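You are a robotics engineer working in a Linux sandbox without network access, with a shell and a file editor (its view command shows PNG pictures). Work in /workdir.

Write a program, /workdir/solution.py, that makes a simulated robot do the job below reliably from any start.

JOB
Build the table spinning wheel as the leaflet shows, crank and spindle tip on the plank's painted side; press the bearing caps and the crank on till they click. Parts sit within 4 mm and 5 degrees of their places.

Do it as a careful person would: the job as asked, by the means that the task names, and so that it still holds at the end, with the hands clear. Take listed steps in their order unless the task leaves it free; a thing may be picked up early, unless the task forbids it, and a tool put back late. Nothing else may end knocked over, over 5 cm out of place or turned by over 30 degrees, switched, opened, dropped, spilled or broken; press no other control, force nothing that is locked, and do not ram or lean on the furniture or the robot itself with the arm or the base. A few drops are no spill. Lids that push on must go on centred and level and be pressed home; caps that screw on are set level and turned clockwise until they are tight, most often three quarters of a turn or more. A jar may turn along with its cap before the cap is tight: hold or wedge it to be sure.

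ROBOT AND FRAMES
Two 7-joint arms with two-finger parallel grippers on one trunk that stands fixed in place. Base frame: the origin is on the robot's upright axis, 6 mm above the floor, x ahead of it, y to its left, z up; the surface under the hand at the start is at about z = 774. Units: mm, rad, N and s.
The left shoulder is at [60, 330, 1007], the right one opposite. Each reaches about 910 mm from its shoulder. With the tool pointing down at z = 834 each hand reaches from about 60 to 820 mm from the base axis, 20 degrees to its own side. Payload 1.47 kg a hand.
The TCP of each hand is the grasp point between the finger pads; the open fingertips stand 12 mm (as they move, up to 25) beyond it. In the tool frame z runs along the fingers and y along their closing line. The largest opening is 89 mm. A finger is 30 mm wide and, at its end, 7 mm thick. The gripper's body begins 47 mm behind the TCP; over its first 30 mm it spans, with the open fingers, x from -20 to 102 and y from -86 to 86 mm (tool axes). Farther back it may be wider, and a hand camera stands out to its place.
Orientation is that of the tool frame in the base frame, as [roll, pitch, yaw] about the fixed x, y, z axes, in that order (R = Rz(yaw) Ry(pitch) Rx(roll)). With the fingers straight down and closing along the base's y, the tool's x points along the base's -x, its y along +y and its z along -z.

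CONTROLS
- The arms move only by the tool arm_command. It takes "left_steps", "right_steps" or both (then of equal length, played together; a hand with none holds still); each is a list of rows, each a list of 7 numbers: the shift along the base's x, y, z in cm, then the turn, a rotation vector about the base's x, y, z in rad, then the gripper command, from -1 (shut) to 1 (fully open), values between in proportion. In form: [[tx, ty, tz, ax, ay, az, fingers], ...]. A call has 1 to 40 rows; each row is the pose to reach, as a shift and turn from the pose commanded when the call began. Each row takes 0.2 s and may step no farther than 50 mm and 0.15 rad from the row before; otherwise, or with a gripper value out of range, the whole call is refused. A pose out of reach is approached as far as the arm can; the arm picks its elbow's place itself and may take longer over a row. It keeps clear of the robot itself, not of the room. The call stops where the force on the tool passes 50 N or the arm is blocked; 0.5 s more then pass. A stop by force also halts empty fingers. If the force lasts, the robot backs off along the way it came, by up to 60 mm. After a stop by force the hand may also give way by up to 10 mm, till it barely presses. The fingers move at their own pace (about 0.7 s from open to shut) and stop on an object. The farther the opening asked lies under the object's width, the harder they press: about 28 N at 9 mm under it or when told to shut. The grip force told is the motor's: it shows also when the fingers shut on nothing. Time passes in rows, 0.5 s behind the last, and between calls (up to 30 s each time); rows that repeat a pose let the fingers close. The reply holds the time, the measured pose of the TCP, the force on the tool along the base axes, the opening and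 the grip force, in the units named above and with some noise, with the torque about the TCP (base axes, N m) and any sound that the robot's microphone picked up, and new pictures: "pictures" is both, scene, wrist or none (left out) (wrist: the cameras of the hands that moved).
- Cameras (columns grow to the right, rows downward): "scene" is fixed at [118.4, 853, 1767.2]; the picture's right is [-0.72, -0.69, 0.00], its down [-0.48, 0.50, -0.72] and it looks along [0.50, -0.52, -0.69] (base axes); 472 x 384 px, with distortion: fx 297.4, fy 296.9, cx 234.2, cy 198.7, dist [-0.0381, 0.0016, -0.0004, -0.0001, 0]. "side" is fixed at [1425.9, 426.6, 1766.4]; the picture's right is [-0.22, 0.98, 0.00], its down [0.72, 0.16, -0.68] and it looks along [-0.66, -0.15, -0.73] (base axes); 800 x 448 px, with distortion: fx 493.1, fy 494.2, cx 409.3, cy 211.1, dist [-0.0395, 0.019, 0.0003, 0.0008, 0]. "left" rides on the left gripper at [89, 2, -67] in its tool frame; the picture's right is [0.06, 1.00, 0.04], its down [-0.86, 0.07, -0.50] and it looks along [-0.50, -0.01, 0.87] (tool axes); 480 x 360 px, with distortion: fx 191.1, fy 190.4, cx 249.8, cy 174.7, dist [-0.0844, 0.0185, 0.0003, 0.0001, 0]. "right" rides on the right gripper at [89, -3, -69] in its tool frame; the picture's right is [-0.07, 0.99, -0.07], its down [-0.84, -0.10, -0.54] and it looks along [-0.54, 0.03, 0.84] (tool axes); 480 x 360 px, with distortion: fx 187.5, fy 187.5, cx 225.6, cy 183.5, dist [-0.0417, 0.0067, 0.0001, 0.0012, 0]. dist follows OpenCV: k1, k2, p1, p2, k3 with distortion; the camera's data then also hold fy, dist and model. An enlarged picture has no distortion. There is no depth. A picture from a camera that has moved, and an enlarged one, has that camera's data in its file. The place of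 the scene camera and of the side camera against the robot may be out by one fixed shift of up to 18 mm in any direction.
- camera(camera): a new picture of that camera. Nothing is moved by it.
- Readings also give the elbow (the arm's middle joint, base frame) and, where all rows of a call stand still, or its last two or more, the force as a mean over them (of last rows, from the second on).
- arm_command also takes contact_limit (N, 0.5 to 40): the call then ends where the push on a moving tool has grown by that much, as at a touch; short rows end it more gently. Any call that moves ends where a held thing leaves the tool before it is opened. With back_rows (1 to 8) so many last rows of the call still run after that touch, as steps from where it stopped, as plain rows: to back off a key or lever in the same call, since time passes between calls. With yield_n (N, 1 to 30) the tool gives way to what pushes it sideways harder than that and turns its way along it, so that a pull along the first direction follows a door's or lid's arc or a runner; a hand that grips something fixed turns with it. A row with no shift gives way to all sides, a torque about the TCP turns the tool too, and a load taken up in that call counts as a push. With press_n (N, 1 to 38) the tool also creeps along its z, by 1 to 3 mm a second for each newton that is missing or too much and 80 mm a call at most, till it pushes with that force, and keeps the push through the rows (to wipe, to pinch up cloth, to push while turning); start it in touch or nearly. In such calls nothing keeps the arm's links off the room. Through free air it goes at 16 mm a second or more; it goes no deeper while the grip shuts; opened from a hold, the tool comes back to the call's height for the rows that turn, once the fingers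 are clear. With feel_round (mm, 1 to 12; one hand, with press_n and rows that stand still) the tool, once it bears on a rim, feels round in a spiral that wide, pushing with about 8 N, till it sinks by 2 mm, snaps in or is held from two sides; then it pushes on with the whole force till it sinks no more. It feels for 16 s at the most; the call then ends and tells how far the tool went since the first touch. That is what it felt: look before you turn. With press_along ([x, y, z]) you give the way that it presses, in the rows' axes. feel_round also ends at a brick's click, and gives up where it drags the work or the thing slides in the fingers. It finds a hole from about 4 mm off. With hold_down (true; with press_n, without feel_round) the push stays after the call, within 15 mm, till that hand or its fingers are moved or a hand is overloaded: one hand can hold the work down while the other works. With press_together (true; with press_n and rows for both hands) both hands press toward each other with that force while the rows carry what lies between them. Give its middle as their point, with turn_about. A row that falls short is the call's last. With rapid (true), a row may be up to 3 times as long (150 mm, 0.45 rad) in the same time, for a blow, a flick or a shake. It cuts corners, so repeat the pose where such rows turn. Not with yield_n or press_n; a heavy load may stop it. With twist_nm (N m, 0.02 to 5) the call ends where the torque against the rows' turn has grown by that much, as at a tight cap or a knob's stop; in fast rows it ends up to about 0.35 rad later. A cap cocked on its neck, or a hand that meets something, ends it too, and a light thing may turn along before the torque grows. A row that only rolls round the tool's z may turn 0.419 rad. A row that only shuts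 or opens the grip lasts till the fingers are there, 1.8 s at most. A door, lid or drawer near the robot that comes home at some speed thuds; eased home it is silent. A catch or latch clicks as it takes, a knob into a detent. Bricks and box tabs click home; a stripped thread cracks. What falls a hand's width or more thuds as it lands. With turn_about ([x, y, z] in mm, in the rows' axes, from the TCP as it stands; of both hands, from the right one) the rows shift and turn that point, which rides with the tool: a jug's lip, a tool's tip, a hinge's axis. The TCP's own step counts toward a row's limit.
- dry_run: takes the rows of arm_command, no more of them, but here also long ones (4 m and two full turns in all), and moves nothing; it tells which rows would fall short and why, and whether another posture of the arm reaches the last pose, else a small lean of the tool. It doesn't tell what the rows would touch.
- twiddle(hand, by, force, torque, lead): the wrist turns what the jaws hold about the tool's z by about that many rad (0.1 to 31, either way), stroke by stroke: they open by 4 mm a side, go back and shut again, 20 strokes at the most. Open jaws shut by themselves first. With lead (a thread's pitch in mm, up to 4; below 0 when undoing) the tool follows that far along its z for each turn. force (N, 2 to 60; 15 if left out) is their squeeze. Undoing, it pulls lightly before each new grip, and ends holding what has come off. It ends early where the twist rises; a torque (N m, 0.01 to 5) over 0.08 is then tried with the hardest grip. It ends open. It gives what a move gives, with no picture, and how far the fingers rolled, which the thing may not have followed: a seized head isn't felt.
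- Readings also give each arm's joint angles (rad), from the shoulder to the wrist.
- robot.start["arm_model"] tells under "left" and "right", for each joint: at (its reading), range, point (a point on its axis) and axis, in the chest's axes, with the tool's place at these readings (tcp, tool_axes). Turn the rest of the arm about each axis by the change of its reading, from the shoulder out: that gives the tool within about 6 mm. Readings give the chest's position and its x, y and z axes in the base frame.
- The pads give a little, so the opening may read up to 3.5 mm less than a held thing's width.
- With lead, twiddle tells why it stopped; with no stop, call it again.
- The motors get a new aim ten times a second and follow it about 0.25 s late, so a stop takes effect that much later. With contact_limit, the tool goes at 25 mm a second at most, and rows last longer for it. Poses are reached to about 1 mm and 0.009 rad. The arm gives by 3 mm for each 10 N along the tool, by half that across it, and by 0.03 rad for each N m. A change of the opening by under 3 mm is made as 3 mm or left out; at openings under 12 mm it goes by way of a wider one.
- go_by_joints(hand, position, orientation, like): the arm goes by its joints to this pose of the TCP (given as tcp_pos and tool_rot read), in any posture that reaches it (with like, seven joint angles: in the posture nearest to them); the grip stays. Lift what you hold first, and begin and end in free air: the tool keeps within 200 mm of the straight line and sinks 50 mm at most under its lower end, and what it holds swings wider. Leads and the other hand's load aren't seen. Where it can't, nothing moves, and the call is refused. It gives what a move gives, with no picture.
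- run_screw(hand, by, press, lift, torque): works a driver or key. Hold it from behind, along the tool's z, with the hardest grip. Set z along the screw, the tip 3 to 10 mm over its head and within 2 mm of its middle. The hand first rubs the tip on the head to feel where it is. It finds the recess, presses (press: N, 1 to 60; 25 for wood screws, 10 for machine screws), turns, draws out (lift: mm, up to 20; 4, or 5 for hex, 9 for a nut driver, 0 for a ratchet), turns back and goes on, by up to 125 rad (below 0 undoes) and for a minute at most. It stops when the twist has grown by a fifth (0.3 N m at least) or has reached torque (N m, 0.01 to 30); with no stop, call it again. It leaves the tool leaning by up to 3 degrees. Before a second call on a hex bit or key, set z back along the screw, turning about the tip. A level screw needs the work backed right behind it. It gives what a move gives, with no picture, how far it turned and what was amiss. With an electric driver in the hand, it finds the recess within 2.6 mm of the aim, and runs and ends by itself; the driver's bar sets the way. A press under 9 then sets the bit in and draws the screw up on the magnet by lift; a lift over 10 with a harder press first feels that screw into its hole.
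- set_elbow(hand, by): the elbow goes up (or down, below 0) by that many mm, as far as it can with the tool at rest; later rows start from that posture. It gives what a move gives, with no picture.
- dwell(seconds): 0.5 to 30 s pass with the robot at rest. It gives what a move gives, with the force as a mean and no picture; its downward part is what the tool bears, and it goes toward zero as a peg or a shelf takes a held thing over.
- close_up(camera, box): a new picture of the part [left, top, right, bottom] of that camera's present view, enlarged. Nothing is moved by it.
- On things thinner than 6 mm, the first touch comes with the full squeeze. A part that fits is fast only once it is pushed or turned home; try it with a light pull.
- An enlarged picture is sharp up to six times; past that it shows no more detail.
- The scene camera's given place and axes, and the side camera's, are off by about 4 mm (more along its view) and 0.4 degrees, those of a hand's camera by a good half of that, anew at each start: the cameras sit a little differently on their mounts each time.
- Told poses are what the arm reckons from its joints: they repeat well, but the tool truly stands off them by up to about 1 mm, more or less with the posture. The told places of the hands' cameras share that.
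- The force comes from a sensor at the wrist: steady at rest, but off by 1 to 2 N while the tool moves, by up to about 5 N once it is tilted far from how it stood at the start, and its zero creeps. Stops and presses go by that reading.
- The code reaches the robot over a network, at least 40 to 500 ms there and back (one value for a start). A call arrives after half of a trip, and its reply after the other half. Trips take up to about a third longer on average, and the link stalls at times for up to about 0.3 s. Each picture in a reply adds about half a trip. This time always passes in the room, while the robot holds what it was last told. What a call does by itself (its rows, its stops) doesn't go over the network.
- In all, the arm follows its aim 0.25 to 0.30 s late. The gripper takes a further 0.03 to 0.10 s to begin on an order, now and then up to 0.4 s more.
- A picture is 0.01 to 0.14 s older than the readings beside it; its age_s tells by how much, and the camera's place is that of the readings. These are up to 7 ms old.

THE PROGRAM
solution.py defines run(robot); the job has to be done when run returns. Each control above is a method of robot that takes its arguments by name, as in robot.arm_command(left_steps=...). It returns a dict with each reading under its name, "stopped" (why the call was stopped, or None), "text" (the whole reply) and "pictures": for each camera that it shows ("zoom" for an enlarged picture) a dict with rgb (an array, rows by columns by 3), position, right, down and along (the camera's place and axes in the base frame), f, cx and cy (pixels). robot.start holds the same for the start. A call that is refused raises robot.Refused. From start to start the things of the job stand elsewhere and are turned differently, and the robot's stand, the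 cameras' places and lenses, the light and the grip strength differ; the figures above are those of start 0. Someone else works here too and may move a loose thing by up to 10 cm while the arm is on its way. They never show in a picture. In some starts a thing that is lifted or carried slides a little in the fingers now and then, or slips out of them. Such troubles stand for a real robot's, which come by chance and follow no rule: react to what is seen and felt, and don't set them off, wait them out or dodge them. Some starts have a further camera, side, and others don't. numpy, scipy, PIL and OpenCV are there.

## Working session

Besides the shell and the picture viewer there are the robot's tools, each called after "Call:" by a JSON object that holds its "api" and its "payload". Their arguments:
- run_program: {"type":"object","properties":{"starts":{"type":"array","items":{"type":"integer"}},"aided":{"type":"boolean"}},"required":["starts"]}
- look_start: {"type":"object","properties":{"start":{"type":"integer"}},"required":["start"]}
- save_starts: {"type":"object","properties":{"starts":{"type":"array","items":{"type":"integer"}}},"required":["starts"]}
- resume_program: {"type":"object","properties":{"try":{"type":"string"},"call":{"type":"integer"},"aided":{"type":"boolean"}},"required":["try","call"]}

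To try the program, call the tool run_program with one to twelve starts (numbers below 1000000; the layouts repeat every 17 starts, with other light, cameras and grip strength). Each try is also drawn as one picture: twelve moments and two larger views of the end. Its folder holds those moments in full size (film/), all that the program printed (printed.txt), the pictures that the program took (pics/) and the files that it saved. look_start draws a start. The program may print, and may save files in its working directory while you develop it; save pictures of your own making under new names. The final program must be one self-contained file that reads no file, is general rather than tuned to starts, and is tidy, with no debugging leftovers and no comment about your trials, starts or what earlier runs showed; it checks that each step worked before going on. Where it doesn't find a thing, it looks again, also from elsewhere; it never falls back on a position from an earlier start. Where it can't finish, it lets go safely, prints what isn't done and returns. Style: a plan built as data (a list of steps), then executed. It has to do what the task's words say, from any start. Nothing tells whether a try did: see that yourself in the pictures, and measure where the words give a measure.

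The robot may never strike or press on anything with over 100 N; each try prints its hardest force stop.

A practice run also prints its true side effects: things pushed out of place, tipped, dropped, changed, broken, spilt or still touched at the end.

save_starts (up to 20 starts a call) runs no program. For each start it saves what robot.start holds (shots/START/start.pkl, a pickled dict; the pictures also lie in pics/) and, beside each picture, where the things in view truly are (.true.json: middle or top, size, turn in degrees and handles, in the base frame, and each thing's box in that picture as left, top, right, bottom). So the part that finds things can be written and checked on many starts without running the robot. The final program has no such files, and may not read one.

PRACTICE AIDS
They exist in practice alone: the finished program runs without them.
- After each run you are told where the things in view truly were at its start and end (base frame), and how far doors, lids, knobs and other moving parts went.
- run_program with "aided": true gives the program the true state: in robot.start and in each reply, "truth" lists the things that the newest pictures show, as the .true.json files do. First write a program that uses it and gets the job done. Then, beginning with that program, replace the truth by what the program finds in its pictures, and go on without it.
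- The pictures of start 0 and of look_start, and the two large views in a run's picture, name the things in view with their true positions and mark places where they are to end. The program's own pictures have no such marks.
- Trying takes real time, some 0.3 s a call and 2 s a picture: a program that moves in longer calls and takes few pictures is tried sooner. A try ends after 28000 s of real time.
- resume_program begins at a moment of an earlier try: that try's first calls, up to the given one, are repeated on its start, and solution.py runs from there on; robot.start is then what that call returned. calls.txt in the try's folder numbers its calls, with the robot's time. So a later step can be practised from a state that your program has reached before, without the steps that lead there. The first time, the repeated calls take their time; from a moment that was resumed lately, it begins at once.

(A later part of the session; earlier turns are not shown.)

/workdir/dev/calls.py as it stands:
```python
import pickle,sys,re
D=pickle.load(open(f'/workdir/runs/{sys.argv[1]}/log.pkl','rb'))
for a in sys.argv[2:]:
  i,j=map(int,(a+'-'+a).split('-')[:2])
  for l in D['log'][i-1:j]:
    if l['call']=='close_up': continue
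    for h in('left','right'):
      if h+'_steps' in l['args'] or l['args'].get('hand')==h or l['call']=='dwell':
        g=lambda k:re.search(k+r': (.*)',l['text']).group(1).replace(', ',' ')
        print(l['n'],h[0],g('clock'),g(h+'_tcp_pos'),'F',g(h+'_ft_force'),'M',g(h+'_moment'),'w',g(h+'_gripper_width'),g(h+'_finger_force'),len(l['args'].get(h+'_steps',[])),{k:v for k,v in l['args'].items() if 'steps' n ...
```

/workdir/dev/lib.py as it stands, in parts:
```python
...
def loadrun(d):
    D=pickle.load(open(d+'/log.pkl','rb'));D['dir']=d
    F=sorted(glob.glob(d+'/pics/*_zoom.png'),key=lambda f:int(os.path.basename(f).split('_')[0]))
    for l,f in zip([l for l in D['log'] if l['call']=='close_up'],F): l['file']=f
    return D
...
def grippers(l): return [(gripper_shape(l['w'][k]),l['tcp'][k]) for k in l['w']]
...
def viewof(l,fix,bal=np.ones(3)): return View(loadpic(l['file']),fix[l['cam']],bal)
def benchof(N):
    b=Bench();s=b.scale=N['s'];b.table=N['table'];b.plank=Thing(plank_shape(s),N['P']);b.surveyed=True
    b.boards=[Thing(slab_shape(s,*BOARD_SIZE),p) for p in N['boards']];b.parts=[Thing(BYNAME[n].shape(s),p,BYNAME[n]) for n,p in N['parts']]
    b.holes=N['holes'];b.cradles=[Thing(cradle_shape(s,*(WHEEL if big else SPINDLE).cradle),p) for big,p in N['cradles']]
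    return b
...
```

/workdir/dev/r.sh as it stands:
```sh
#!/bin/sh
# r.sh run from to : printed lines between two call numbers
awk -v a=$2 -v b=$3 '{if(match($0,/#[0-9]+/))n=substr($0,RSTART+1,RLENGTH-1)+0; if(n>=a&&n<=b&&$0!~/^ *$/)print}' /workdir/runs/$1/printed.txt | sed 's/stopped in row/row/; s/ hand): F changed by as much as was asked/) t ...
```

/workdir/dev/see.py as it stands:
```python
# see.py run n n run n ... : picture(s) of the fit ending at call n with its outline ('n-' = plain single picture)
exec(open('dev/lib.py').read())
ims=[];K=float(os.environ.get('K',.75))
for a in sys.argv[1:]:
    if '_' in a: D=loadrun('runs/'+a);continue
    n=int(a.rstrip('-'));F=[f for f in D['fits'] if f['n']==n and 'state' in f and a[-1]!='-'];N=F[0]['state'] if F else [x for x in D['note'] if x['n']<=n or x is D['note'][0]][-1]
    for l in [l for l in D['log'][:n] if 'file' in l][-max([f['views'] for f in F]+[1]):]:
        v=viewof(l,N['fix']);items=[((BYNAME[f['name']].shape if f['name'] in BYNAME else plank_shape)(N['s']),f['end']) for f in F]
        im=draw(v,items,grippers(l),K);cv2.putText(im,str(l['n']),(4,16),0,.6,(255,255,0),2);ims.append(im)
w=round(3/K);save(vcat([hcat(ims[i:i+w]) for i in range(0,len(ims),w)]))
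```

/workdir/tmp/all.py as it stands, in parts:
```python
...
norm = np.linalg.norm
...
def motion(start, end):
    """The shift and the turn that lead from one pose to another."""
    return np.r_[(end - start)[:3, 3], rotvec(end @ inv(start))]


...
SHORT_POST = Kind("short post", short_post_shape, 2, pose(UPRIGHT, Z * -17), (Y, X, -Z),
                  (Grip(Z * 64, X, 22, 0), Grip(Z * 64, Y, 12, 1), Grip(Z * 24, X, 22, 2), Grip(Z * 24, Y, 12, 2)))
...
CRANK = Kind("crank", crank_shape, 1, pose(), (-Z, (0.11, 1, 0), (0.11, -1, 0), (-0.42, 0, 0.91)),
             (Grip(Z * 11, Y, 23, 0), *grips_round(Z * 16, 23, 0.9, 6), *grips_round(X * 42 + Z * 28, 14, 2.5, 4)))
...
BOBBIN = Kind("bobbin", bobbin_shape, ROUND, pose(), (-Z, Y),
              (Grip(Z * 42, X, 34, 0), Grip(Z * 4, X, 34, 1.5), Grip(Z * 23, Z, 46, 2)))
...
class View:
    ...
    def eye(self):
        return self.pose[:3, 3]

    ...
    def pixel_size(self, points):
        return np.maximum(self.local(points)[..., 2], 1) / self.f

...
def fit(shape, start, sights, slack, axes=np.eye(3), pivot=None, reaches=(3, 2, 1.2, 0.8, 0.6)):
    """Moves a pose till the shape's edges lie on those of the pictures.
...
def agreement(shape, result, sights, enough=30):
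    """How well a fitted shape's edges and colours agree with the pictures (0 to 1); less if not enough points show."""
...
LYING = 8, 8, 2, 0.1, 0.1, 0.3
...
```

View /workdir/tmp/a.png

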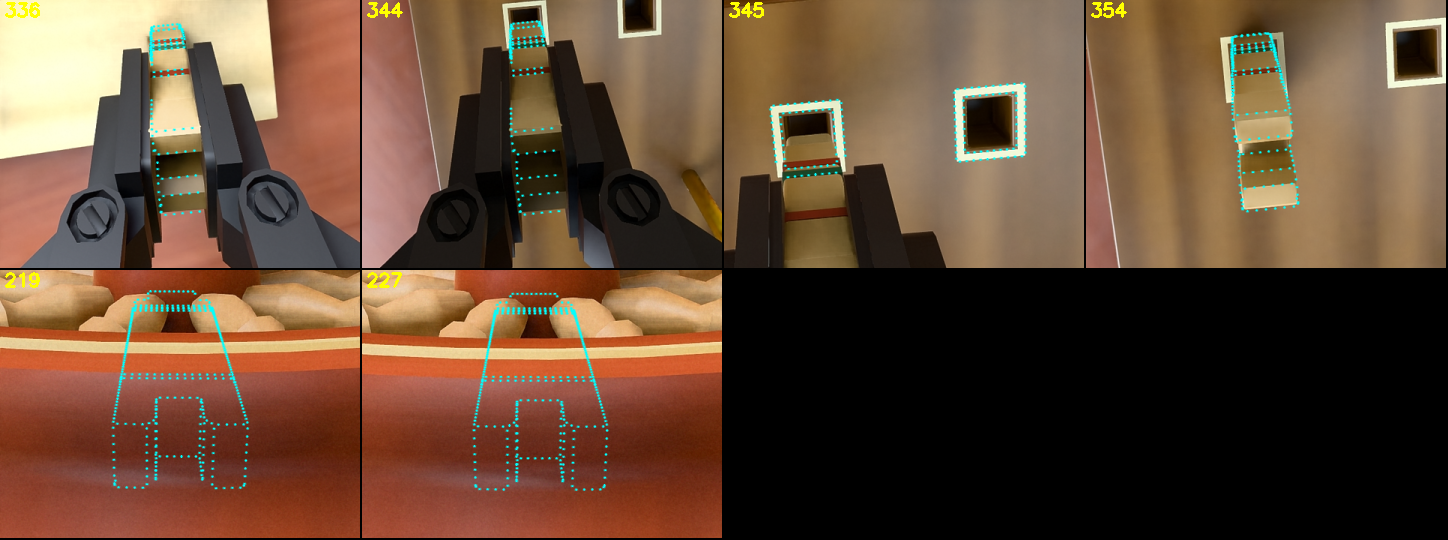

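```bash
cd /workdir && export OMP_NUM_THREADS=1 OPENBLAS_NUM_THREADS=1; sh dev/r.sh 022_start40 86 108; sh dev/r.sh 022_start33 53 92;  python3 dev/calls.py 022_start33 74-76; sh dev/r.sh 022_start25 470 505; sh dev/r.sh 022_start27 380 425; rm -f tmp/a.png; python3 dev/see.py 022_start40 88 96 103 022_start33 62 70 77 022_start25 476 022_start27 385
```

```text
 #88 see HELD tall post 0.73 d[-1.1 -0.5 1.1] r[-0.4 0.1 -0.1] 
 #96 see HELD tall post 0.50 d[ 0.7 -0. 12.7] r[ 0.7 -2.5 0.3] 
 #97 see plank 0.82 d[-0.3 -0.1 -0. ] r[ 0. -0. -0.] 
 #101 row 8 (right) touch [0.2, -0.2, -0.2]
 #102 the right tool went since the first touch: [-1.3, -1.1, -0.8] [2.6, -0.7, 8.1]
 #102 short 6.4 w 29.2
 #103 see HELD tall post 0.80 d[-6.2 -0. 6.1] r[0.1 1.5 0.2] 
 #107 see tall post 0.60 d[ 1.4 0.7 -0.1] r[-0.7 1.2 -0.2] 
 off front tall post [-0.4 1.1 -0.1] [-0.9 -0.1 0.3] 
== #107 t=264 wheel
 pick right lean [0, 0] open 59
== #53 t=118 rear tall post
 pick left lean [0, 0] open 26
 #55 see tall post 0.76 d[-0.1 0.1 -0. ] r[ 0. 0. -0.1] 
 #62 see HELD tall post 0.71 d[-0.6 0.3 0.3] r[-0.3 0.1 0.2] 
 #70 see HELD tall post 0.45 d[-0.2 -0. -1. ] r[ 0.3 0.3 -0. ] 
 #71 see plank 0.95 d[ 0.2 -0.5 -0. ] r[ 0. -0. 0.] 
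 #75 row 3 (left) touch [0.6, 0.2, 0.4]
 #76 the left tool went since the first touch: [-1.8, -1.3, -0.9] [2.7, 1.8, 6.6]
 #76 short 17.3 w 15.6
 #77 see HELD tall post 0.49 d[ 8. -0.4 7.8] r[ 0.2 -4.8 -0.3] 
Trouble: the rear tall post does not go in
== #77 review
 #84 see HELD tall post 0.73 d[-7.3 0.1 10.6] r[-0.4 6.7 0.2] 
 #85 see plank 0.88 d[-0.1 0.1 -0. ] r[ 0. -0. 0.] 
 #89 row 10 (left) touch [-0.2, 0.3, 0.1]
 #89 short -1.2 w 15.6
74 l 183.0 [453.0 181.1 927.3] F [-0.4 0.4 -0.3] M [0.17 0.01 0.0] w 15.6 27.8 3 
75 l 184.5 [452.9 180.9 925.0] F [0.6 0.2 0.4] M [0.01 0.05 0.01] w 15.6 27.6 10 {'contact_limit': 5.0}
76 l 201.9 [451.4 179.3 924.2] F [2.7 1.8 6.6] M [0.07 -0.3 0.08] w 15.6 27.8 5 {'press_n': 9, 'feel_round': 3, 'press_along': [1.7119254705355326e-08, 4.342300062534437e-07, -0.9999999999999056]}
 #470 row 10 (left) touch [-1.8, 0.3, 2.7]
 #470 short -1.6 w 9.5
 #474 see distaff 0.71 d[ 0.1 -0.7 -0.3] r[ 0.8 -0.4 -0. ] 
 off distaff [-0.3 0.9 -0.3] [-0.7 -0.6 -0.4] 
== #474 t=1405 wool cone
 pick left lean [0, 1] open 54
 #476 see wool cone 0.01 d[ 0.3 0.5 -0. ] r[0. 0. 0.] 
Trouble: the wool cone is not where it was
== #476 review
 #481 slab [ 0.1 -0.5 -0. ]
 #483 slab [-0.3 0.2 -0. ]
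 #486 slab [-0.8 -0.1 -0. ]
 #491 see plank 0.71 d[-1.2 -0.7 -0. ] r[0. 0. 0.4] 
 #491 see tall post 0.44 d[ 0.5 -0.3 -0. ] r[ 0.3 0.3 -1.1] 
 off rear tall post [ 0.1 -0.7 -1.3] [-0.2 -0.3 -1.4] 
 #491 see tall post 0.46 d[0.6 0.5 0.1] r[-0.2 -0.1 0.1] 
 off front tall post [-0.5 -0.7 -0.6] [-0.1 0.2 -0.2] 
 #491 see wheel 0.45 d[-0.7 -0.9 -0.4] r[ 0.1 -0.1 -0.6] 
 off wheel [-0.3 -0.6 -1.4] [0.1 0.1 0.1] 
 #491 see bearing cap 0.57 d[-0.2 -0.6 -0.3] r[ 0.3 0.2 -2.5] 
 off rear cap [-0. -0.5 -1.4] [ 0.2 -0.9 -2.1] 
 #491 see bearing cap 0.64 d[-0.2 0.7 -0.1] r[-0.5 -0.2 -0.1] 
 off front cap [-0.1 -0.4 -0.8] [-0.2 0.3 -0.6] 
 #491 see crank 0.43 d[-1.3 -1. -0.2] r[ 0.5 -1.1 -0. ] 
 off crank [-0.6 -1.2 -1.8] [0. 2. 0.5] 
 #495 see plank 0.78 d[ 1. 1.1 -0. ] r[-0. -0. -0.4] 
 #495 see short post 0.47 d[-0.5 0.2 -0.4] r[-0.6 0.6 -0.1] 
 off rear short post [ 0. 0.2 -0.6] [ 0.1 -0.1 -0. ] 
 #495 see short post 0.44 d[-1.1 -0.2 -0.2] r[-0.7 -0. -1.8] 
 off front short post [ 0.1 -0.1 -0.5] [-0.3 0.6 -0.1] 
 #495 see spindle 0.59 d[-0.5 0.3 -0.5] r[-0.4 0.3 -0.2] 
 off spindle [-0.4 0.9 -1. ] [-0.3 -0.2 0. ] 
 #495 see distaff 0.62 d[-0.1 1.1 -0.8] r[-0.9 -0.2 -0. ] 
 off distaff [ 0.1 0.2 -1.1] [-0.1 0.1 -0.4] 
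 #499 see wool cone 0.06 d[0.4 0.8 1.7] r[ 1.3 -0.5 0.2] 
 #499 FIND wool cone [583.5 230.3 819.3]
 #504 best [650.7 275.2 818.8] [ 0. -0. 1.] 0.55 
 #382 see short post 0.78 d[-0.5 -0.4 -0.4] r[ 0.5 -0. -0.2] 
 off front short post [-0.2 -0.1 -0.4] [ 0.6 -0. 0.1] 
== #382 t=814 spindle
 pick right lean [15, 21] open 35
 #385 see spindle 0.53 d[ 0.7 3.4 -0. ] r[-10.9 2.7 1. ] 
Trouble: the spindle has moved
== #385 review
 #390 slab [-0.4 0.1 -0. ]
 #393 slab [ 1.9 2.9 -0. ]
 SLIDE [ 1.9 2.9 0. 0. -0. 0.6]
 #396 slab [ 0.3 -0.1 -0. ]
 #400 see plank 0.77 d[-0.1 0.6 -0. ] r[-0. -0. 0.] 
 #400 see tall post 0.44 d[0.1 1. 0.1] r[-0.5 0.2 0.2] 
 off rear tall post [ 0.5 0.4 -1. ] [-0.8 0.1 0.3] 
 #400 see tall post 0.36 d[ 0.4 -0.2 0.2] r[-0.1 0.2 0.4] 
 off front tall post [ 0.6 -0.3 -0.4] [-0. 0.1 0.5] 
 #400 see wheel 0.61 d[0.7 1.9 0.2] r[ 0.1 -0. 0.5] 
 off wheel [ 0.8 1.2 -0.4] [-0. 0.1 0.1] 
 #400 see bearing cap 0.53 d[ 0.1 1.8 -0.3] r[ 0.5 -0.2 -0.1] 
 off rear cap [ 0.7 1.5 -1.1] [ 0.2 -0.2 0.1] 
 #400 see bearing cap 0.62 d[ 0. -0.2 -0. ] r[0.2 0.4 0.9] 
 off front cap [ 0.4 -0.6 -0.8] [0. 0.2 0.8] 
 #400 see crank 0.46 d[ 0.8 2.9 -0.1] r[-0.9 -0.3 -0.2] 
 off crank [ 0.7 1.3 -1.1] [-0.7 0.3 0.2] 
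 #404 see plank 0.90 d[ 0.1 -0.5 0. ] r[-0. -0. -0.] 
 #404 see short post 0.73 d[ 0.2 -0.3 0.1] r[-0.4 -0. -0.1] 
 off rear short post [ 0.1 0.2 -0.2] [0.2 0.1 0.1] 
 #404 see short post 0.72 d[0.2 0.1 0.3] r[-0.7 -0. 0.4] 
 off front short post [-0.1 -0.2 -0.1] [-0.1 -0.1 0.5] 
== #404 t=873 spindle
 pick right lean [4, 30] open 35
 #407 see spindle 0.62 d[-3. -3.1 -0. ] r[ 7.3 -1.7 -0.8] 
Trouble: the spindle has moved
== #407 review
 #412 slab [-0.5 0.2 -0. ]
 #415 slab [-0. 0.1 0. ]
 #418 slab [ 0.2 -0. -0. ]
 #422 see plank 0.74 d[-0.2 0.7 0. ] r[-0. -0. 0.1] 
 #422 see tall post 0.43 d[ 0.1 -0.1 0.2] r[-0. -0.1 -0.3] 
 off rear tall post [ 0.7 0.2 -0.8] [-0.8 0. -0.1] 
 #422 see tall post 0.38 d[0.2 0.3 0.1] r[-0. -0.2 0.3] 
 off front tall post [ 0.8 -0.1 -0.2] [-0. -0.1 0.6] 
 #422 see wheel 0.62 d[-0. 0. 0.4] r[ 0. -0. -0.] 
 off wheel [0.9 1.2 0.1] [-0. 0.1 -0.1] 
 #422 see bearing cap 0.54 d[ 0.1 -0.1 0. ] r[ 0.3 -0.1 0.1] 
 off rear cap [ 0.9 1.3 -1.1] [ 0.6 -0.3 0.1] 
 #422 see bearing cap 0.65 d[ 0. 0.4 -0. ] r[0.1 0.3 0.6] 
 off front cap [ 0.4 -0.3 -0.8] [0.1 0.5 1.3] 
 #422 see crank 0.42 d[0. 0.2 0.2] r[ 0.2 -0.2 -0.6] 
 off crank [ 0.7 1.4 -0.8] [-0.5 0.1 -0.5] 
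```

View /workdir/tmp/a.png

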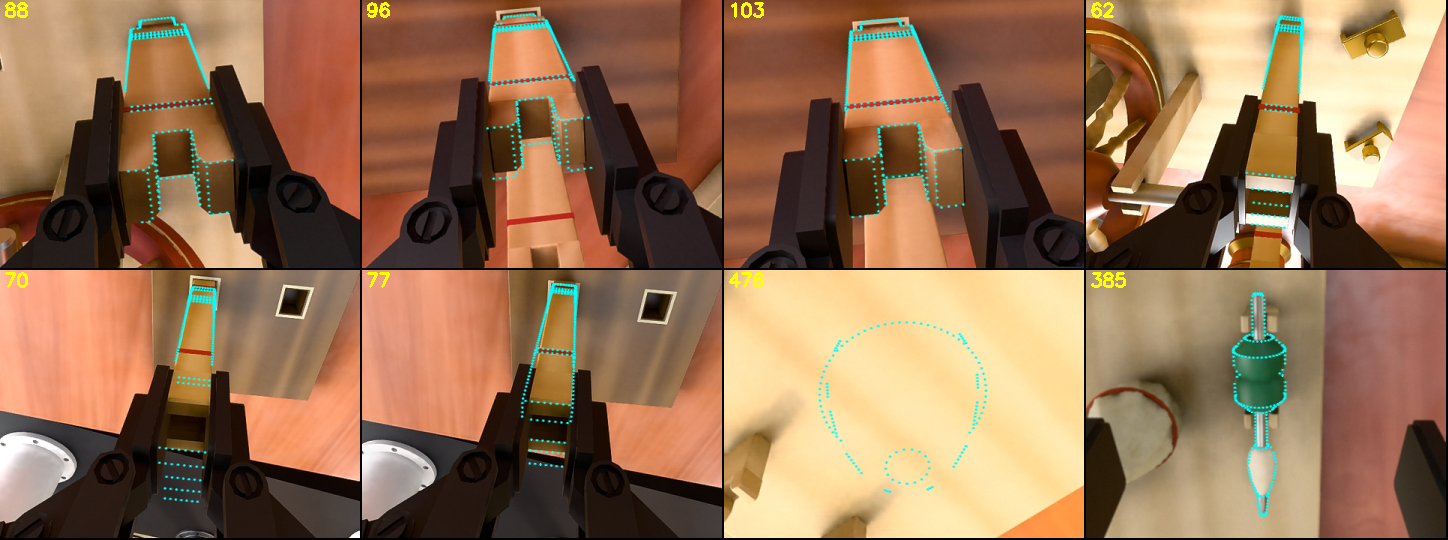

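```bash
cd /workdir && export OMP_NUM_THREADS=1 OPENBLAS_NUM_THREADS=1; sh dev/r.sh 022_start30 105 108;  sh dev/r.sh 022_start30 186 285 | grep -v " off "; sh dev/r.sh 022_start30 575 645 | grep -vE "see (tall|short|bear|wheel|crank|spin|dist|wool)"; sh dev/r.sh 022_start25 50 110 | head -30; sh dev/r.sh 022_start27 50 75
```

```text
 #105 see tall post 0.68 d[-0.2 0.6 -0.3] r[-0.4 0.5 -0.5] 
 off front tall post [-0.1 0.3 -0.3] [-0.1 0.5 -0.6] 
== #105 t=224 wheel
 pick left lean [15, 15] open 59
 #107 see wheel 0.53 d[-0.8 -0.6 0. ] r[ 5.2 1.2 -0.4] 
Trouble: the wheel has moved
== #107 review
 #186 heard: snap [-1.4, 1.0, 21.5]
== #190 t=408 front cap
 #195 see tall post 0.63 d[ 0.6 0.7 -0.6] r[-0.3 -0.1 0.7] 
Trouble: no hand can take the bearing cap
== #195 review
 #200 slab [-1.9 0.5 -0. ]
 #203 slab [-0.2 0.1 -0. ]
 #206 slab [-0.1 -0.1 -0. ]
 #211 see plank 0.74 d[-0.3 -0.2 0. ] r[ 0. -0. -0.] 
 #211 see tall post 0.57 d[ 1.3 -0.2 0. ] r[ 0.3 -0.2 0.7] 
 #211 see tall post 0.52 d[-0.1 -0.1 -0.2] r[ 0.9 0.3 -0.2] 
 #211 see wheel 0.52 d[ 1.4 0.1 -0.2] r[-0.3 -0.1 -0.3] 
 #211 see bearing cap 0.54 d[ 0.6 0.3 -0.1] r[ 0.2 -0.5 -1. ] 
 #215 see bearing cap 0.34 d[12.1 5.7 -2.1] r[-4.2 -7.2 0.4] 
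 #215 FIND bearing cap [816.8 312.7 817.1]
 #220 best [955.6 263.8 792.2] [-0. 0. 1.] 0.48 
 #225 best [952.7 263.3 793.6] [0.1 0.1 1. ] 0.31 
 #225 best [934.7 253.1 788.1] [-0. 0.1 -1. ] 0.47 
 #229 best [952.5 263.4 793.5] [0.1 0.1 1. ] 0.30 
 #233 best [613.1 264.5 815.8] [0. 0. 1.] 0.51 
 #237 best [613.8 265.2 814.5] [ 0. -0. 1.] 0.66 
== #237 t=563 front cap
 #242 see tall post 0.65 d[ 0.1 0.3 -0.3] r[-0.9 -0.2 0.2] 
 pick left lean [2, 0] open 46
 #245 see bearing cap 0.78 d[ 0. 0.6 -0. ] r[-0. 0. -0.8] 
 #250 see HELD bearing cap 0.81 d[-0.5 -0.4 0.5] r[ 0.1 -0.7 0.1] 
 #252 row 4 (left hand): the held thing left the tool [-0.2, 0.5, -0.4]
Trouble: the bearing cap left the fingers
== #252 review
 #256 slab [-1.9 0.8 -0. ]
 #259 slab [-0.2 0.3 -0. ]
 #262 slab [-0.3 -0.5 -0. ]
 unwind left [ 0. 0.2 -0.8 1.4 0.2 1.6 -0.2]
 #268 see plank 0.72 d[ 0.2 0.1 -0. ] r[ 0. -0. 0.] 
 #268 see tall post 0.57 d[0.1 0.1 0. ] r[ 0. -0. 0.] 
 #268 see tall post 0.51 d[-0. -0.3 -0.1] r[0.8 0.3 0.4] 
 #268 see wheel 0.51 d[-0. 0. -0.2] r[-0. -0. 0.] 
 #268 see bearing cap 0.54 d[ 0.2 0.1 -0.2] r[ 0.2 -0.1 0.1] 
 #272 see bearing cap 0.24 d[-0.1 0.2 -2.8] r[-9.3 -4.1 -2.6] 
 #272 FIND bearing cap [591.6 225. 900.7]
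 #277 best [620.6 237.8 809.7] [ 0. -1. -0.2] 0.57 
 #281 best [620.3 237.3 809.6] [ 0. -1. -0.2] 0.66 
== #281 t=689 front cap
 #577 see HELD bobbin 0.69 d[-0. 0.4 0.2] r[-0. 0.2 -0. ] 
 #581 see HELD bobbin 0.73 d[ 0.1 -0.1 -0. ] r[ 0.1 -0.1 0. ] 
 #582 see plank 0.53 d[ 0.6 -0.3 0. ] r[ 0. -0. 0.1] 
 #586 row 5 (right) touch [0.4, -0.7, 0.8]
 #587 the right tool went since the first touch: [-1.2, 0.0, -36.0] | row 5 (right hand): it sank and bears again, or is held from two sides [0.7, -0.4, 0.5]
 #587 short 0.4 w 31.3
 #591 see bobbin 0.80 d[-0.4 0.1 0.3] r[0.1 0. 0. ] 
 off bobbin [-2.1 0.7 0.3] [ 0.1 -0.2 -0.3] 
== #591 review
 #596 slab [-2.6 0.2 -0. ]
 #599 slab [ 0.8 3.5 -0. ]
 #602 slab [-0.2 -0.4 -0. ]
 #607 see plank 0.58 d[-1.2 0.2 -0. ] r[ 0. -0. -0.1] 
 off rear tall post [ 0.8 -0.6 -2. ] [-0.1 -0.3 -0. ] 
 off front tall post [-1.1 -0.6 -0.6] [-0.2 -0.2 -1.1] 
 off wheel [-1.1 -0.1 -1. ] [-0. -0.1 0.3] 
 off rear cap [-0.5 0. -0.7] [-1. 0.2 -2.2] 
 off front cap [-1. -0.3 -1.6] [-0.2 -0.6 -0.6] 
 off crank [-0.7 -0.1 -0.6] [-1.8 1.1 0.3] 
 #612 see plank 0.56 d[-2.7 3.3 -0. ] r[-0. 0. -1.3] 
 off rear short post [ 0.4 0.7 -2.5] [ 0.1 -0.1 1.2] 
 off front short post [ 2. 0.3 -3.1] [ 0.5 -0.5 2.5] 
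 off spindle [ 1. 1.5 -2.9] [ 0.8 -0. 1.6] 
 off distaff [-1.4 -1.7 -0.9] [ 0.1 -0.9 37.5] 
 off wool cone [ 0.9 -1.2 -0.7] [-0.9 -0.6 11.6] 
 #612 see bobbin 0.49 d[ 0.4 0.3 -1.6] r[ 0. -0.1 -0. ] 
 off bobbin [ 1.9 -2.5 -1.3] [ 0. -0.3 1.1] 
 off rear tall post [ 1.4 -6.5 -2. ] [-0.1 -0.3 1.3] WRONG
 off front tall post [ 1. -6.6 -0.6] [-0.2 -0.2 0.2] WRONG
 off wheel [ 0.5 -6.1 -1. ] [-0. -0.1 1.6] WRONG
 off rear cap [-0. -6. -0.7] [-1. 0.2 -0.8] WRONG
 off front cap [ 1.1 -6.2 -1.6] [-0.2 -0.6 0.7] WRONG
 off crank [ 2.2 -6.1 -0.7] [-1.8 1.1 1.6] WRONG
 off front short post [ 2. 0.3 -3.1] [ 0.5 -0.5 2.5] WRONG
 off spindle [ 1. 1.5 -2.9] [ 0.8 -0. 1.6] WRONG
 off bobbin [ 1.9 -2.5 -1.3] [ 0. -0.3 1.1] WRONG
== #612 t=1438 rear tall post
 STRAIGHTEN rear tall post
 off rear tall post [ 0.3 -6. -3. ] [-0.1 0.1 1.1] WRONG
Trouble: no hand can take the tall post
== #616 review
 #620 slab [ 0.7 -3.2 -0. ]
 SLIDE [ 0.7 -3.2 0. -0. 0. 1.5]
 #623 slab [ 1.1 3.3 -0. ]
 #626 slab [-0.4 -0.3 -0. ]
 #631 see plank 0.64 d[ 1.7 -0.2 0. ] r[ 0. -0. -0.2] 
 off rear tall post [ 1.1 -0.7 -2.9] [-0.1 -0.3 0.1] 
 off front tall post [-1. -0.6 -0.5] [-0.1 -0.6 -0.3] 
 off wheel [-1. -0.2 -1.2] [-0. -0.1 0.3] 
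 off rear cap [-0.8 -0.1 -0.4] [-1.6 0.1 -3.3] 
 off front cap [-1. -0.4 -1.6] [-0.3 -0.9 -0.9] 
 off crank [-0.6 -0.3 -0.8] [-1.7 1.3 0.7] 
 #636 see plank 0.54 d[-2.2 3.9 -0. ] r[-0. 0. -1.4] 
 off rear short post [ 0.2 0.8 -2.9] [ 0.3 -0.3 1.7] 
 off front short post [ 1.9 0.5 -3.8] [ 0.8 -0.7 3. ] WRONG
 ~~~~~~^^^
 File "solution.py", line 2394, in build
 self.attempt(self.review, times=3)
 ~~~~~~~~~~~~^^^^^^^^^^^^^^^^^^^^^^
 File "solution.py", line 2374, in attempt
 action(*arguments)
 ~~~~~~^^^^^^^^^^^^
 File "solution.py", line 2456, in new
 r=old(s,*a,**k)
 File "solution.py", line 2352, in review
 if not (fine or step.name in self.clicked or self.attempt(self.check, step, part)):
 ~~~~~~~~~~~~^^^^^^^^^^^^^^^^^^^^^^^^
 File "solution.py", line 2374, in attempt
 action(*arguments)
 ~~~~~~^^^^^^^^^^^^
 File "solution.py", line 2271, in check
 if not self.sits_right(step, part, share=MENDABLE if self.done(step) else 1):
 ~~~~~~~~~~~~~~~^^^^^^^^^^^^^^^^^^^^^^^^^^^^^^^^^^^^^^^^^^^^^^^^^^^^^^
 File "solution.py", line 2457, in new
 if after: after(s,r,b,*a,**k)
 ~~~~~^^^^^^^^^^^^^^
TypeError: _done() got an unexpected keyword argument 'share'
 #51 slab [ -8.9 -109.4 -0. ]
 #55 FIND crank None
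 #60 best [ 724.8 -265.7 781.7] [ 0.4 0.1 -0.9] 0.29 
 #64 best [ 726.4 -268.7 780.8] [-0. -0.9 0.3] 0.13 
 #64 best [ 746.7 -282.5 790.7] [0. 0.2 1. ] 0.29 
 #68 best [ 733.9 -288.6 808.3] [-0. -0. 1.] 0.13 
 #73 best [688.7 330.6 810.4] [ 0. -0. 1.] 0.54 
 #77 best [689.3 329.9 810.4] [-0. 0. 1.] 0.43 
 #77 best [688.6 330.5 810.3] [ 0. -0. 1.] 0.54 
 #81 best [689.3 330. 810.5] [0. 0. 1.] 0.46 
 #86 best [ 820.6 -286.5 781.3] [-0.1 -0.9 0.4] 0.31 
 #90 best [ 811.7 -283.6 791.5] [-0. 0.1 1. ] 0.20 
 #90 best [ 600.7 -424.7 809.5] [0.1 0. 1. ] 0.30 
 #94 best [ 606.1 -408.5 813. ] [-0. -0. 1.] 0.14 
 #98 best [ 220. -562.4 779.9] [-0.1 1. 0.1] 0.24 
 #102 best [ 812.8 -149.3 781.8] [-0.2 0.9 0.4] 0.30 
 #106 best [ 801.8 -153.5 787.8] [0. 0. 1.] 0.21 
 #106 best [ 814.8 -172.4 780.1] [-0.2 0.9 0.4] 0.28 
 #110 best [ 806. -160.9 788.6] [0. 0. 1.] 0.24 
 #51 slab [ 37.6 116.1 0. ]
 #55 FIND short post None
 #60 best [ 551.4 -174. 832.5] [0. 0. 1.] 0.37 
 #64 best [ 551.7 -174.2 831.6] [ 0. -0. 1.] 0.53 
 #64 FIND bobbin None
 #68 best [ 637.5 -150. 831.6] [ 0. -0. 1.] 0.42 
 #72 best [ 637. -149.7 830.3] [0. 0. 1.] 0.47 
 #72 best [ 826.1 -180.4 803.4] [-0. -1. -0.1] 0.21 
```

```bash
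cd /workdir && export OMP_NUM_THREADS=1 OPENBLAS_NUM_THREADS=1; rm -f tmp/a.png; K=1 python3 dev/see.py 022_start30 612 022_start25 77- 75- 022_start27 72- 70-; cat src/d_vision.py
```

```text
# ---------------------------------------------------------------------------- seeing

DIRECTIONS = 12
Fit = namedtuple("Fit", "pose support seen information")


def camera_pose(picture):
    axes = np.column_stack([picture["right"], picture["down"], picture["along"]])
    return pose(rot(rotvec(axes)), picture["position"])


def ramp(value, low, high):
    return np.clip((value - low) / (high - low), 0, 1)


def colour_likeness(rgb):
    """For each of COLOURS, how well each pixel agrees with it (0 to 1)."""
    hue, saturation, value = cv2.split(cv2.cvtColor(rgb, cv2.COLOR_RGB2HSV))

    def band(low, high, soft):
        off = abs((hue - (low + high) / 2 + 180) % 360 - 180) - (high - low) / 2
        return ramp(off, soft, 0)

    lit = ramp(value, 0.06, 0.14)
    return [lit * like for like in (
        band(22, 46, 8) * ramp(saturation, 0.05, 0.15),
        band(5, 30, 10) * ramp(saturation, 0.2, 0.45),
        band(-25, 15, 9) * ramp(saturation, 0.45, 0.68),
        band(75, 185, 25) * ramp(saturation, 0.1, 0.25),
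        band(200, 255, 20) * ramp(saturation, 0.2, 0.35),
        ramp(saturation, 0.6, 0.4) * ramp(value, 0.15, 0.35),
        band(25, 48, 8) * ramp(saturation, 0.5, 0.78))]


class View:
    """An enlarged picture of a hand camera, with the camera's corrected pose."""

    def __init__(self, picture, correction, balance):
        self.told = camera_pose(picture)
        self.pose = self.told @ correction
        self.f = picture["f"]
        self.centre = np.array([picture["cx"], picture["cy"]]) - 0.5
        self.rgb = np.asarray(picture["rgb"], np.float32) / 255
        self.size = np.array(self.rgb.shape[1::-1])
        self.lab = cv2.GaussianBlur(cv2.cvtColor(self.rgb, cv2.COLOR_RGB2Lab), (0, 0), 0.8)
        self.balance = balance
        self.cached_cues = {}

    @property
    def eye(self):
        return self.pose[:3, 3]

    def local(self, points):
        return (points - self.eye) @ self.pose[:3, :3]

    def project(self, points):
        local = self.local(points)
        return local[..., :2] / np.maximum(local[..., 2:], 1) * self.f + self.centre

    def pixel_size(self, points):
        return np.maximum(self.local(points)[..., 2], 1) / self.f

    def frames(self, points):
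        pixels = self.project(points)
        return ((pixels > 2) & (pixels < self.size - 3)).all(-1)

    def on_level(self, pixels, z):
        rays = np.column_stack([(pixels - self.centre) / self.f, np.ones(len(pixels))]) @ self.pose[:3, :3].T
        return self.eye + rays * ((z - self.eye[2]) / np.minimum(rays[:, 2:], -1e-3))

    def unhidden(self, shape, frame, points, blockers):
        """Which of these points of the shape show in the picture."""
        points = apply(frame, points)
        keep = self.frames(points)
        for solid, place in [(shape, frame), *(blocker for blocker in blockers if blocker[0] is not shape)]:
            back = inv(place)
            keep[keep] = ~solid.hides(apply(back, points[keep]), apply(back, self.eye), -0.25 if solid is shape else -1)
        return keep

    def edges(self, shape, frame, blockers, most=None):
        """The visible edge points, their normals in the picture, and which way along them is brighter."""
        rows = thinned(shape.edges(apply(inv(frame), self.eye)), most)
        rows = rows[self.unhidden(shape, frame, rows[:, :3], blockers)]
        points = apply(frame, rows[:, :3])
        pixels = self.project(points)
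        along = self.project(points + rows[:, 3:6] @ frame[:3, :3].T) - pixels
        normals = unit(along)[:, ::-1] * [1, -1]
        bright = np.sign(dot(self.project(points + rows[:, 6:] @ frame[:3, :3].T) - pixels, normals))
        keep = norm(along, axis=1) * self.pixel_size(points) > 0.25
        return points[keep], normals[keep], bright[keep]

    def skin(self, shape, frame, blockers, most=None):
        rows = thinned(shape.skin, most)
        rows = rows[self.unhidden(shape, frame, rows[:, :3], blockers)]
        return apply(frame, rows[:, :3]), rows[:, 3].astype(int)

    def match(self, points, normals, bright, reach):
        """How far along its normal (mm) each point's edge shows, and how clearly (0 to 1)."""
        size = self.pixel_size(points)
        width = np.maximum(reach / size, 1.2)[:, None]
        half = int(min(np.median(width) * 1.5, 30)) + 3
        offsets = np.arange(-half, half + 1.0)
        line = self.project(points)[:, None] + normals[:, None] * offsets[:, None]
        aside = (normals[:, ::-1] * [1, -1])[:, None]
        profile = sum(cv2.remap(self.lab, (line + aside * k).astype(np.float32), None, cv2.INTER_LINEAR,
                                borderMode=cv2.BORDER_REPLICATE) for k in (-2, -0.7, 0.7, 2)) / 4
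        change = profile[:, 2:] - profile[:, :-2]
        strength = norm(change, axis=2)
        before, here, after = strength[:, :-2], strength[:, 1:-1], strength[:, 2:]
        peak = (here >= before) & (here > after) & (change[:, 1:-1, 0] * bright[:, None] >= 0)
        where = offsets[2:-2] + 0.5 * (before - after) / np.minimum(before - 2 * here + after, -1e-6) * peak
        clarity = peak * here ** 2 / (here ** 2 + 3.5 ** 2) * (abs(where) < 1.5 * width)
        best = np.arange(len(points)), (clarity * here ** 0.3 * np.exp(-(where / width) ** 2)).argmax(1)
        return where[best] * size, clarity[best]

    def cues(self, shrink):
        """Maps of the shrunk picture: an edge in each direction, then the likeness to each colour."""
        if shrink not in self.cached_cues:
            rgb = cv2.resize(self.rgb, None, fx=1 / shrink, fy=1 / shrink, interpolation=cv2.INTER_AREA)
            lab = cv2.GaussianBlur(cv2.cvtColor(rgb, cv2.COLOR_RGB2Lab), (0, 0), 0.6)
            gx, gy = (cv2.Scharr(lab, -1, *order) / 16 for order in ((1, 0), (0, 1)))
            xx, xy, yy = dot(gx, gx), dot(gx, gy), dot(gy, gy)
            total = xx + yy + 1e-6
            maps = []
            for c, s, _ in circle(2 * DIRECTIONS)[:DIRECTIONS]:
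                share = (xx * c * c + 2 * xy * c * s + yy * s * s) / total
                edge = cv2.dilate(share ** 6 * total / (total + 5.0 ** 2), np.ones((2, 2)))
                maps.append(cv2.blur(edge, (2, 2), anchor=(0, 0)))
            maps = np.pad(np.array(maps + colour_likeness(rgb * np.float32(self.balance))), ((0, 0), (1, 1), (1, 1)))
            self.cached_cues[shrink] = (maps * 255).astype(np.uint8)
        return self.cached_cues[shrink]

    def likeness(self, shape, frame, shifts, step, blockers):
        """How well the picture agrees with the shape at each shift of its pose (0 to 1)."""
        shrink = max(1.0, round(2 * 0.6 * step / self.pixel_size(apply(frame, shape.middle))) / 2)
        cues = self.cues(shrink)
        moves = (shifts @ self.pose[:3, :3]).astype(np.float32)
        centre = ((self.centre + 0.5) / shrink + 1).astype(np.float32)

        def mean_cue(points, channels):
            if len(points) < 6:
                return np.zeros(len(shifts))
            local = self.local(points).astype(np.float32)
            gain = np.float32(self.f / shrink) / np.maximum(local[:, 2:] + moves[:, 2], 1)
            u, v = (np.clip((local[:, k, None] + moves[:, k]) * gain + centre[k], 0, cues.shape[2 - k] - 1)
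                    .astype(np.int32) for k in (0, 1))
            index = (channels.astype(np.int32)[:, None] * cues.shape[1] + v) * cues.shape[2] + u
            return cues.take(index).sum(0, dtype=np.int32) / (255 * (len(points) + 2))

        points, normals, _ = self.edges(shape, frame, blockers, 200)
        directions = np.rint(np.arctan2(normals[:, 1], normals[:, 0]) * DIRECTIONS / PI) % DIRECTIONS
        spots, colours = self.skin(shape, frame, blockers, 80)
        return mean_cue(points, directions) * (0.3 + 0.7 * mean_cue(spots, DIRECTIONS + colours))


def thinned(rows, most):
    if most is None or len(rows) <= most:
        return rows
    return rows[(np.arange(most) * 0.6180339887 % 1 * len(rows)).astype(int)]


def fit(shape, start, sights, slack, axes=np.eye(3), pivot=None, reaches=(3, 2, 1.2, 0.8, 0.6)):
    """Moves a pose till the shape's edges lie on those of the pictures.

    sights are pairs of a view and what may hide the shape in it. slack is how far the start may
    be off: three shifts along the axes, then three turns round them at the pivot.
    """
    pivot = shape.middle if pivot is None else pivot
    frame = start.copy()
    whiten = np.kron(np.eye(2), axes.T) / np.asarray(slack, float)[:, None]
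    for reach in reaches:
        centre = apply(frame, pivot)
        rows = []
        for view, blockers in sights:
            points, normals, bright = view.edges(shape, frame, blockers)
            if len(points):
                slopes = (view.project(points) - view.centre) / view.f
                push = np.column_stack([normals, -dot(normals, slopes)]) @ view.pose[:3, :3].T
                rows.append(np.column_stack([push, np.cross(points - centre, push), view.pixel_size(points),
                                             *view.match(points, normals, bright, reach)]))
        if not rows:
            return Fit(start, 0.0, 0, np.zeros((6, 6)))
        rows = np.vstack(rows)
        jacobian, (size, gap, clarity) = rows[:, :6], rows[:, 6:].T
        drift = whiten @ np.r_[centre - apply(start, pivot), rotvec(frame @ inv(start))]
        move = np.zeros(6)
        for tolerance in (1.5, 0.8, 0.5, 0.4):
            miss = (gap - jacobian @ move) / (tolerance * np.maximum(reach, 1.5 * size))
            weighted = jacobian.T * (clarity / (1 + miss ** 2) ** 2 / (0.5 ** 2 + size ** 2))
            move = np.linalg.solve(weighted @ jacobian + whiten.T @ whiten, weighted @ gap - whiten.T @ drift)
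        frame = shifted(turned(frame, rot(move[3:]), centre), move[:3])
    support = np.mean(clarity * (abs(gap - jacobian @ move) < np.maximum(0.5, size)))
    return Fit(frame, support, len(rows), weighted @ jacobian)
```

View /workdir/tmp/a.png

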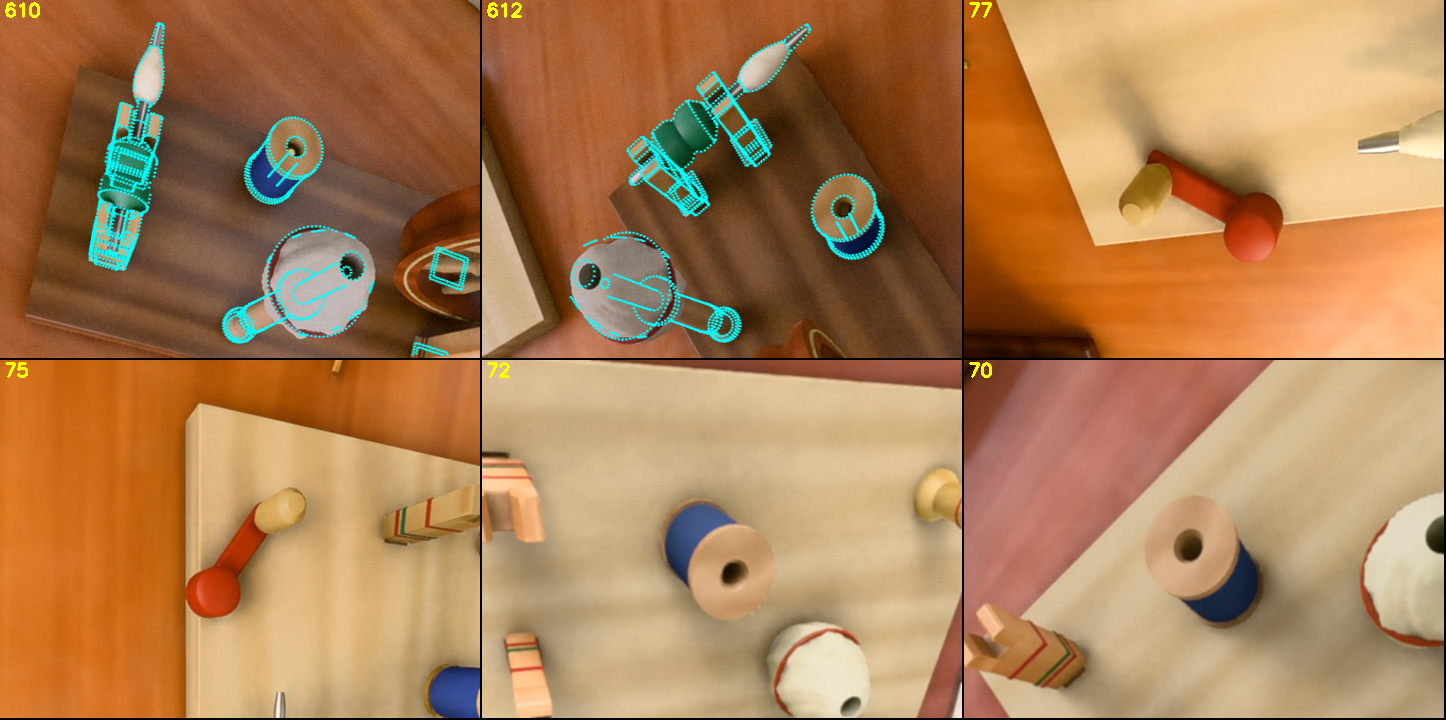

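```bash
cd /workdir && export OMP_NUM_THREADS=1 OPENBLAS_NUM_THREADS=1; cat dev/replay.py dev/resee.py | cut -c1-250; ls runs | tail -32 | tr '\n' ' '; ls runs/022_start25; grep -n "def plank_shape" -A32 src/b_shapes.py; ls shots | tr '\n' ' '
```

```text
exec(open('dev/lib.py').read())
def fits_of(runs,name):
    for r in runs:
        D=loadrun('runs/'+r)
        for f in D['fits']:
            if f.get('name')!=name: continue
            N=f['state'];k=BYNAME[name];sh=k.shape(N['s']);b=benchof(N);S=[]
            for n in range(f['n']-f['views']+1,f['n']+1) if f['views']==1 else [l['n'] for l in D['log'][:f['n']] if l['call']=='close_up'][-2:]:
                l=D['log'][n-1]
                S.append((viewof(l,N['fix'],N['bal'][l['cam']]),grippers(l)+[(p.shape,p.pose) for p in b.parts+b.supports if not(p.kind is k and min(norm(p.middle-apply(F,sh.middle)) for F in(f['start'],f['end']))<3)]))
            T=[t for t in (l['truth'] or []) if t['name'].split()[-1]==name.split()[-1]]
            t=min(T,key=lambda t:norm(apply(f['start'],sh.middle)-t['centre'])) if T else None
            yield r,f,sh,S,t
if __name__=='__main__':
    for r,f,sh,S,t in fits_of(sys.argv[2:],sys.argv[1]):
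        P,sc=refit(sh,f['start'],S,f['slack'],**f['k'])
        e=lambda P:norm(apply(P,sh.middle)-t['centre']) if t else -1
        print(r[-2:],f['n'],'H' if 'axes' in f['k'] else len(S),'%.2f>%.2f'%(f['score'],sc),'e%.1f>%.1f'%(e(f['end']),e(P)),end=' | ')
# resee.py kind run:n ... : refit again and draw
__name__='x'
exec(open('dev/replay.py').read())
ims=[]
for a in sys.argv[2:]:
    r,ns=a.split(':');ns=set(map(int,ns.split(',')))
    for r,f,sh,S,t in fits_of([r],sys.argv[1]):
        if f['n'] in ns:
            ns.remove(f['n']);P,sc=refit(sh,f['start'],S,f['slack'],**f['k'])
            for v,b in S:
                im=draw(v,[(sh,P)],b,.75);cv2.putText(im,'%d %.2f'%(f['n'],sc),(4,16),0,.6,(255,255,0),2);ims.append(im)
            if not ns: break
save(vcat([hcat(ims[i:i+4]) for i in range(0,len(ims),4)]))
009_start5 010_start5 011_start5 012_start5 013_start5 014_start5 015_start5 016_start5 017_start3 018_start0 018_start7 019_start0 020_start1 020_start14 020_start3 020_start4 020_start7 020_start9 021_start19 021_start23 021_start26 021_start29 021_start31 021_start32 022_start25 022_start27 022_start28 022_start30 022_start33 022_start40 022_start43 022_start46 calls.txt
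film
film.png
log.pkl
pics
printed.txt
solution.py
133:def plank_shape(scale):
134-    """Origin in the middle of the top face; the painted side, by the peg, is toward -y."""
135-    shape = Shape(scale)
136-    length, width, height = PLANK_SIZE
137-    shape.box((-length / 2, length / 2), (-width / 2, width / 2), (-height, 0))
138-    for sockets, half_x, half_y in ((TALL_SOCKETS, 11.5, 9.5), (SHORT_SOCKETS, 8.5, 7.5)):
139-        for at in sockets:
140-            shape.rectangle(half_x, half_y, 0, at, bright_out=1)
141-            shape.rectangle(half_x + 2.5, half_y + 2.5, 0, at, bright_out=-1)
142-    shape.ring(7.5, 0, DISTAFF_HOLE, bright_out=1)
143-    shape.ring(10, 0, DISTAFF_HOLE, bright_out=-1)
144-    shape.lathe([(4, 0), (4, 37), (2, 40)], at=PEG)
145-    return shape
146-
147-
148-def slab_shape(scale, length, width, height):
149-    shape = Shape(scale, 6)
150-    shape.box((-length / 2, length / 2), (-width / 2, width / 2), (-height, 0))
151-    shape.outline([(length / 2, -height), (length / 2, 0)], width / 2)
152-    return shape
153-
154-
155-def cradle_shape(scale, half_length, inner, outer, height):
156-    shape = Shape(scale)
157-    for side in (-1, 1):
158-        shape.box((-half_length, half_length), (side * inner, side * outer), (0, height))
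159-    return shape
160-
161-
162-def post_shape(scale, half_x, half_y, half_tenon, half_slot, slot, top):
163-    shape = Shape(scale)
164-    ys = -half_y, half_y
165-    shape.box((-half_tenon, half_tenon), ys, (0, TENON), "wood")
0 1 10 1019 1020 1021 1022 1023 1024 1025 1026 1027 1028 1029 1030 1031 1032 11 12 13 14 15 16 17 18 2 3 34 35 4 5 51 52 6 7 8 9 
```

```bash
cd /workdir && export OMP_NUM_THREADS=1 OPENBLAS_NUM_THREADS=1; cat > tmp/t1.py <<'E'
exec(open('dev/lib.py').read())
for run,ns,kind,c in (('022_start25',(75,77),CRANK,(689,330,810)),('022_start27',(70,72),BOBBIN,(637,-150,830)),('022_start27',(62,64),SHORT_POST,(551,-174,830))):
    D=loadrun('runs/'+run);N=D['note'][0];b=benchof(N)
    p=min((p for p in b.parts if p.kind is kind),key=lambda p:norm(p.middle-c))
    S=[(viewof(D['log'][n-1],N['fix'],N['bal'][D['log'][n-1]['cam']]),grippers(D['log'][n-1])) for n in ns]
    r=fit(p.shape,p.pose,S,LYING,reaches=(4,3,2,1.2,1));print(run,kind.name,'joint',r.support,r.seen,agreement(p.shape,r,S),[v.pixel_size(p.middle) for v,_ in S])
    for s in S:
        q=fit(p.shape,r.pose,[s],(1,1,1,.001,.001,.001),reaches=(2,1.2,1));print('   ',q.support,agreement(p.shape,q,[s]),(q.pose-r.pose)[:3,3])
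    print({k:motion(np.eye(4),v)*[1,1,1,57,57,57] for k,v in N['fix'].items()})
E
python3 tmp/t1.py
```

```text
022_start25 crank joint 0.5529599477078575 449 0.4302218049354248 [np.float64(0.43364791366057975), np.float64(0.3795368386888004)]
    0.5621597153118013 0.43194996519622136 [ 0.21 -0.11 -0.07]
    0.5763728710600232 0.4524305922909011 [-0.34 -0.26  0.5 ]
{'left': array([ 2.78, -0.55, -5.28, -0.09, -0.09, -0.08]), 'right': array([-0.1 , -0.39, -1.74, -0.03,  0.01, -0.04])}
022_start27 bobbin joint 0.6069707608001237 457 0.4776697454879757 [np.float64(0.3746595353459471), np.float64(0.39403996938805996)]
    0.6452532742481565 0.5051482226663077 [-0.02  0.01 -0.05]
    0.5796301895589159 0.4566811308304404 [0.04 0.01 0.03]
{'left': array([ 0.93, -1.54,  0.52, -0.05,  0.08,  0.  ]), 'right': array([ 0.95, -0.46, -2.04, -0.23, -0.28, -0.17])}
022_start27 short post joint 0.581813525979317 620 0.5151346281036613 [np.float64(0.3346118094762276), np.float64(0.3895383619191548)]
    0.6003246911012443 0.5257489767747568 [ 0.08  0.35 -0.46]
    0.5778876060705169 0.5151166349713098 [ 0.13 -0.38 -1.02]
{'left': array([ 0.93, -1.54,  0.52, -0.05,  0.08,  0.  ]), 'right': array([ 0.95, -0.46, -2.04, -0.23, -0.28, -0.17])}
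```

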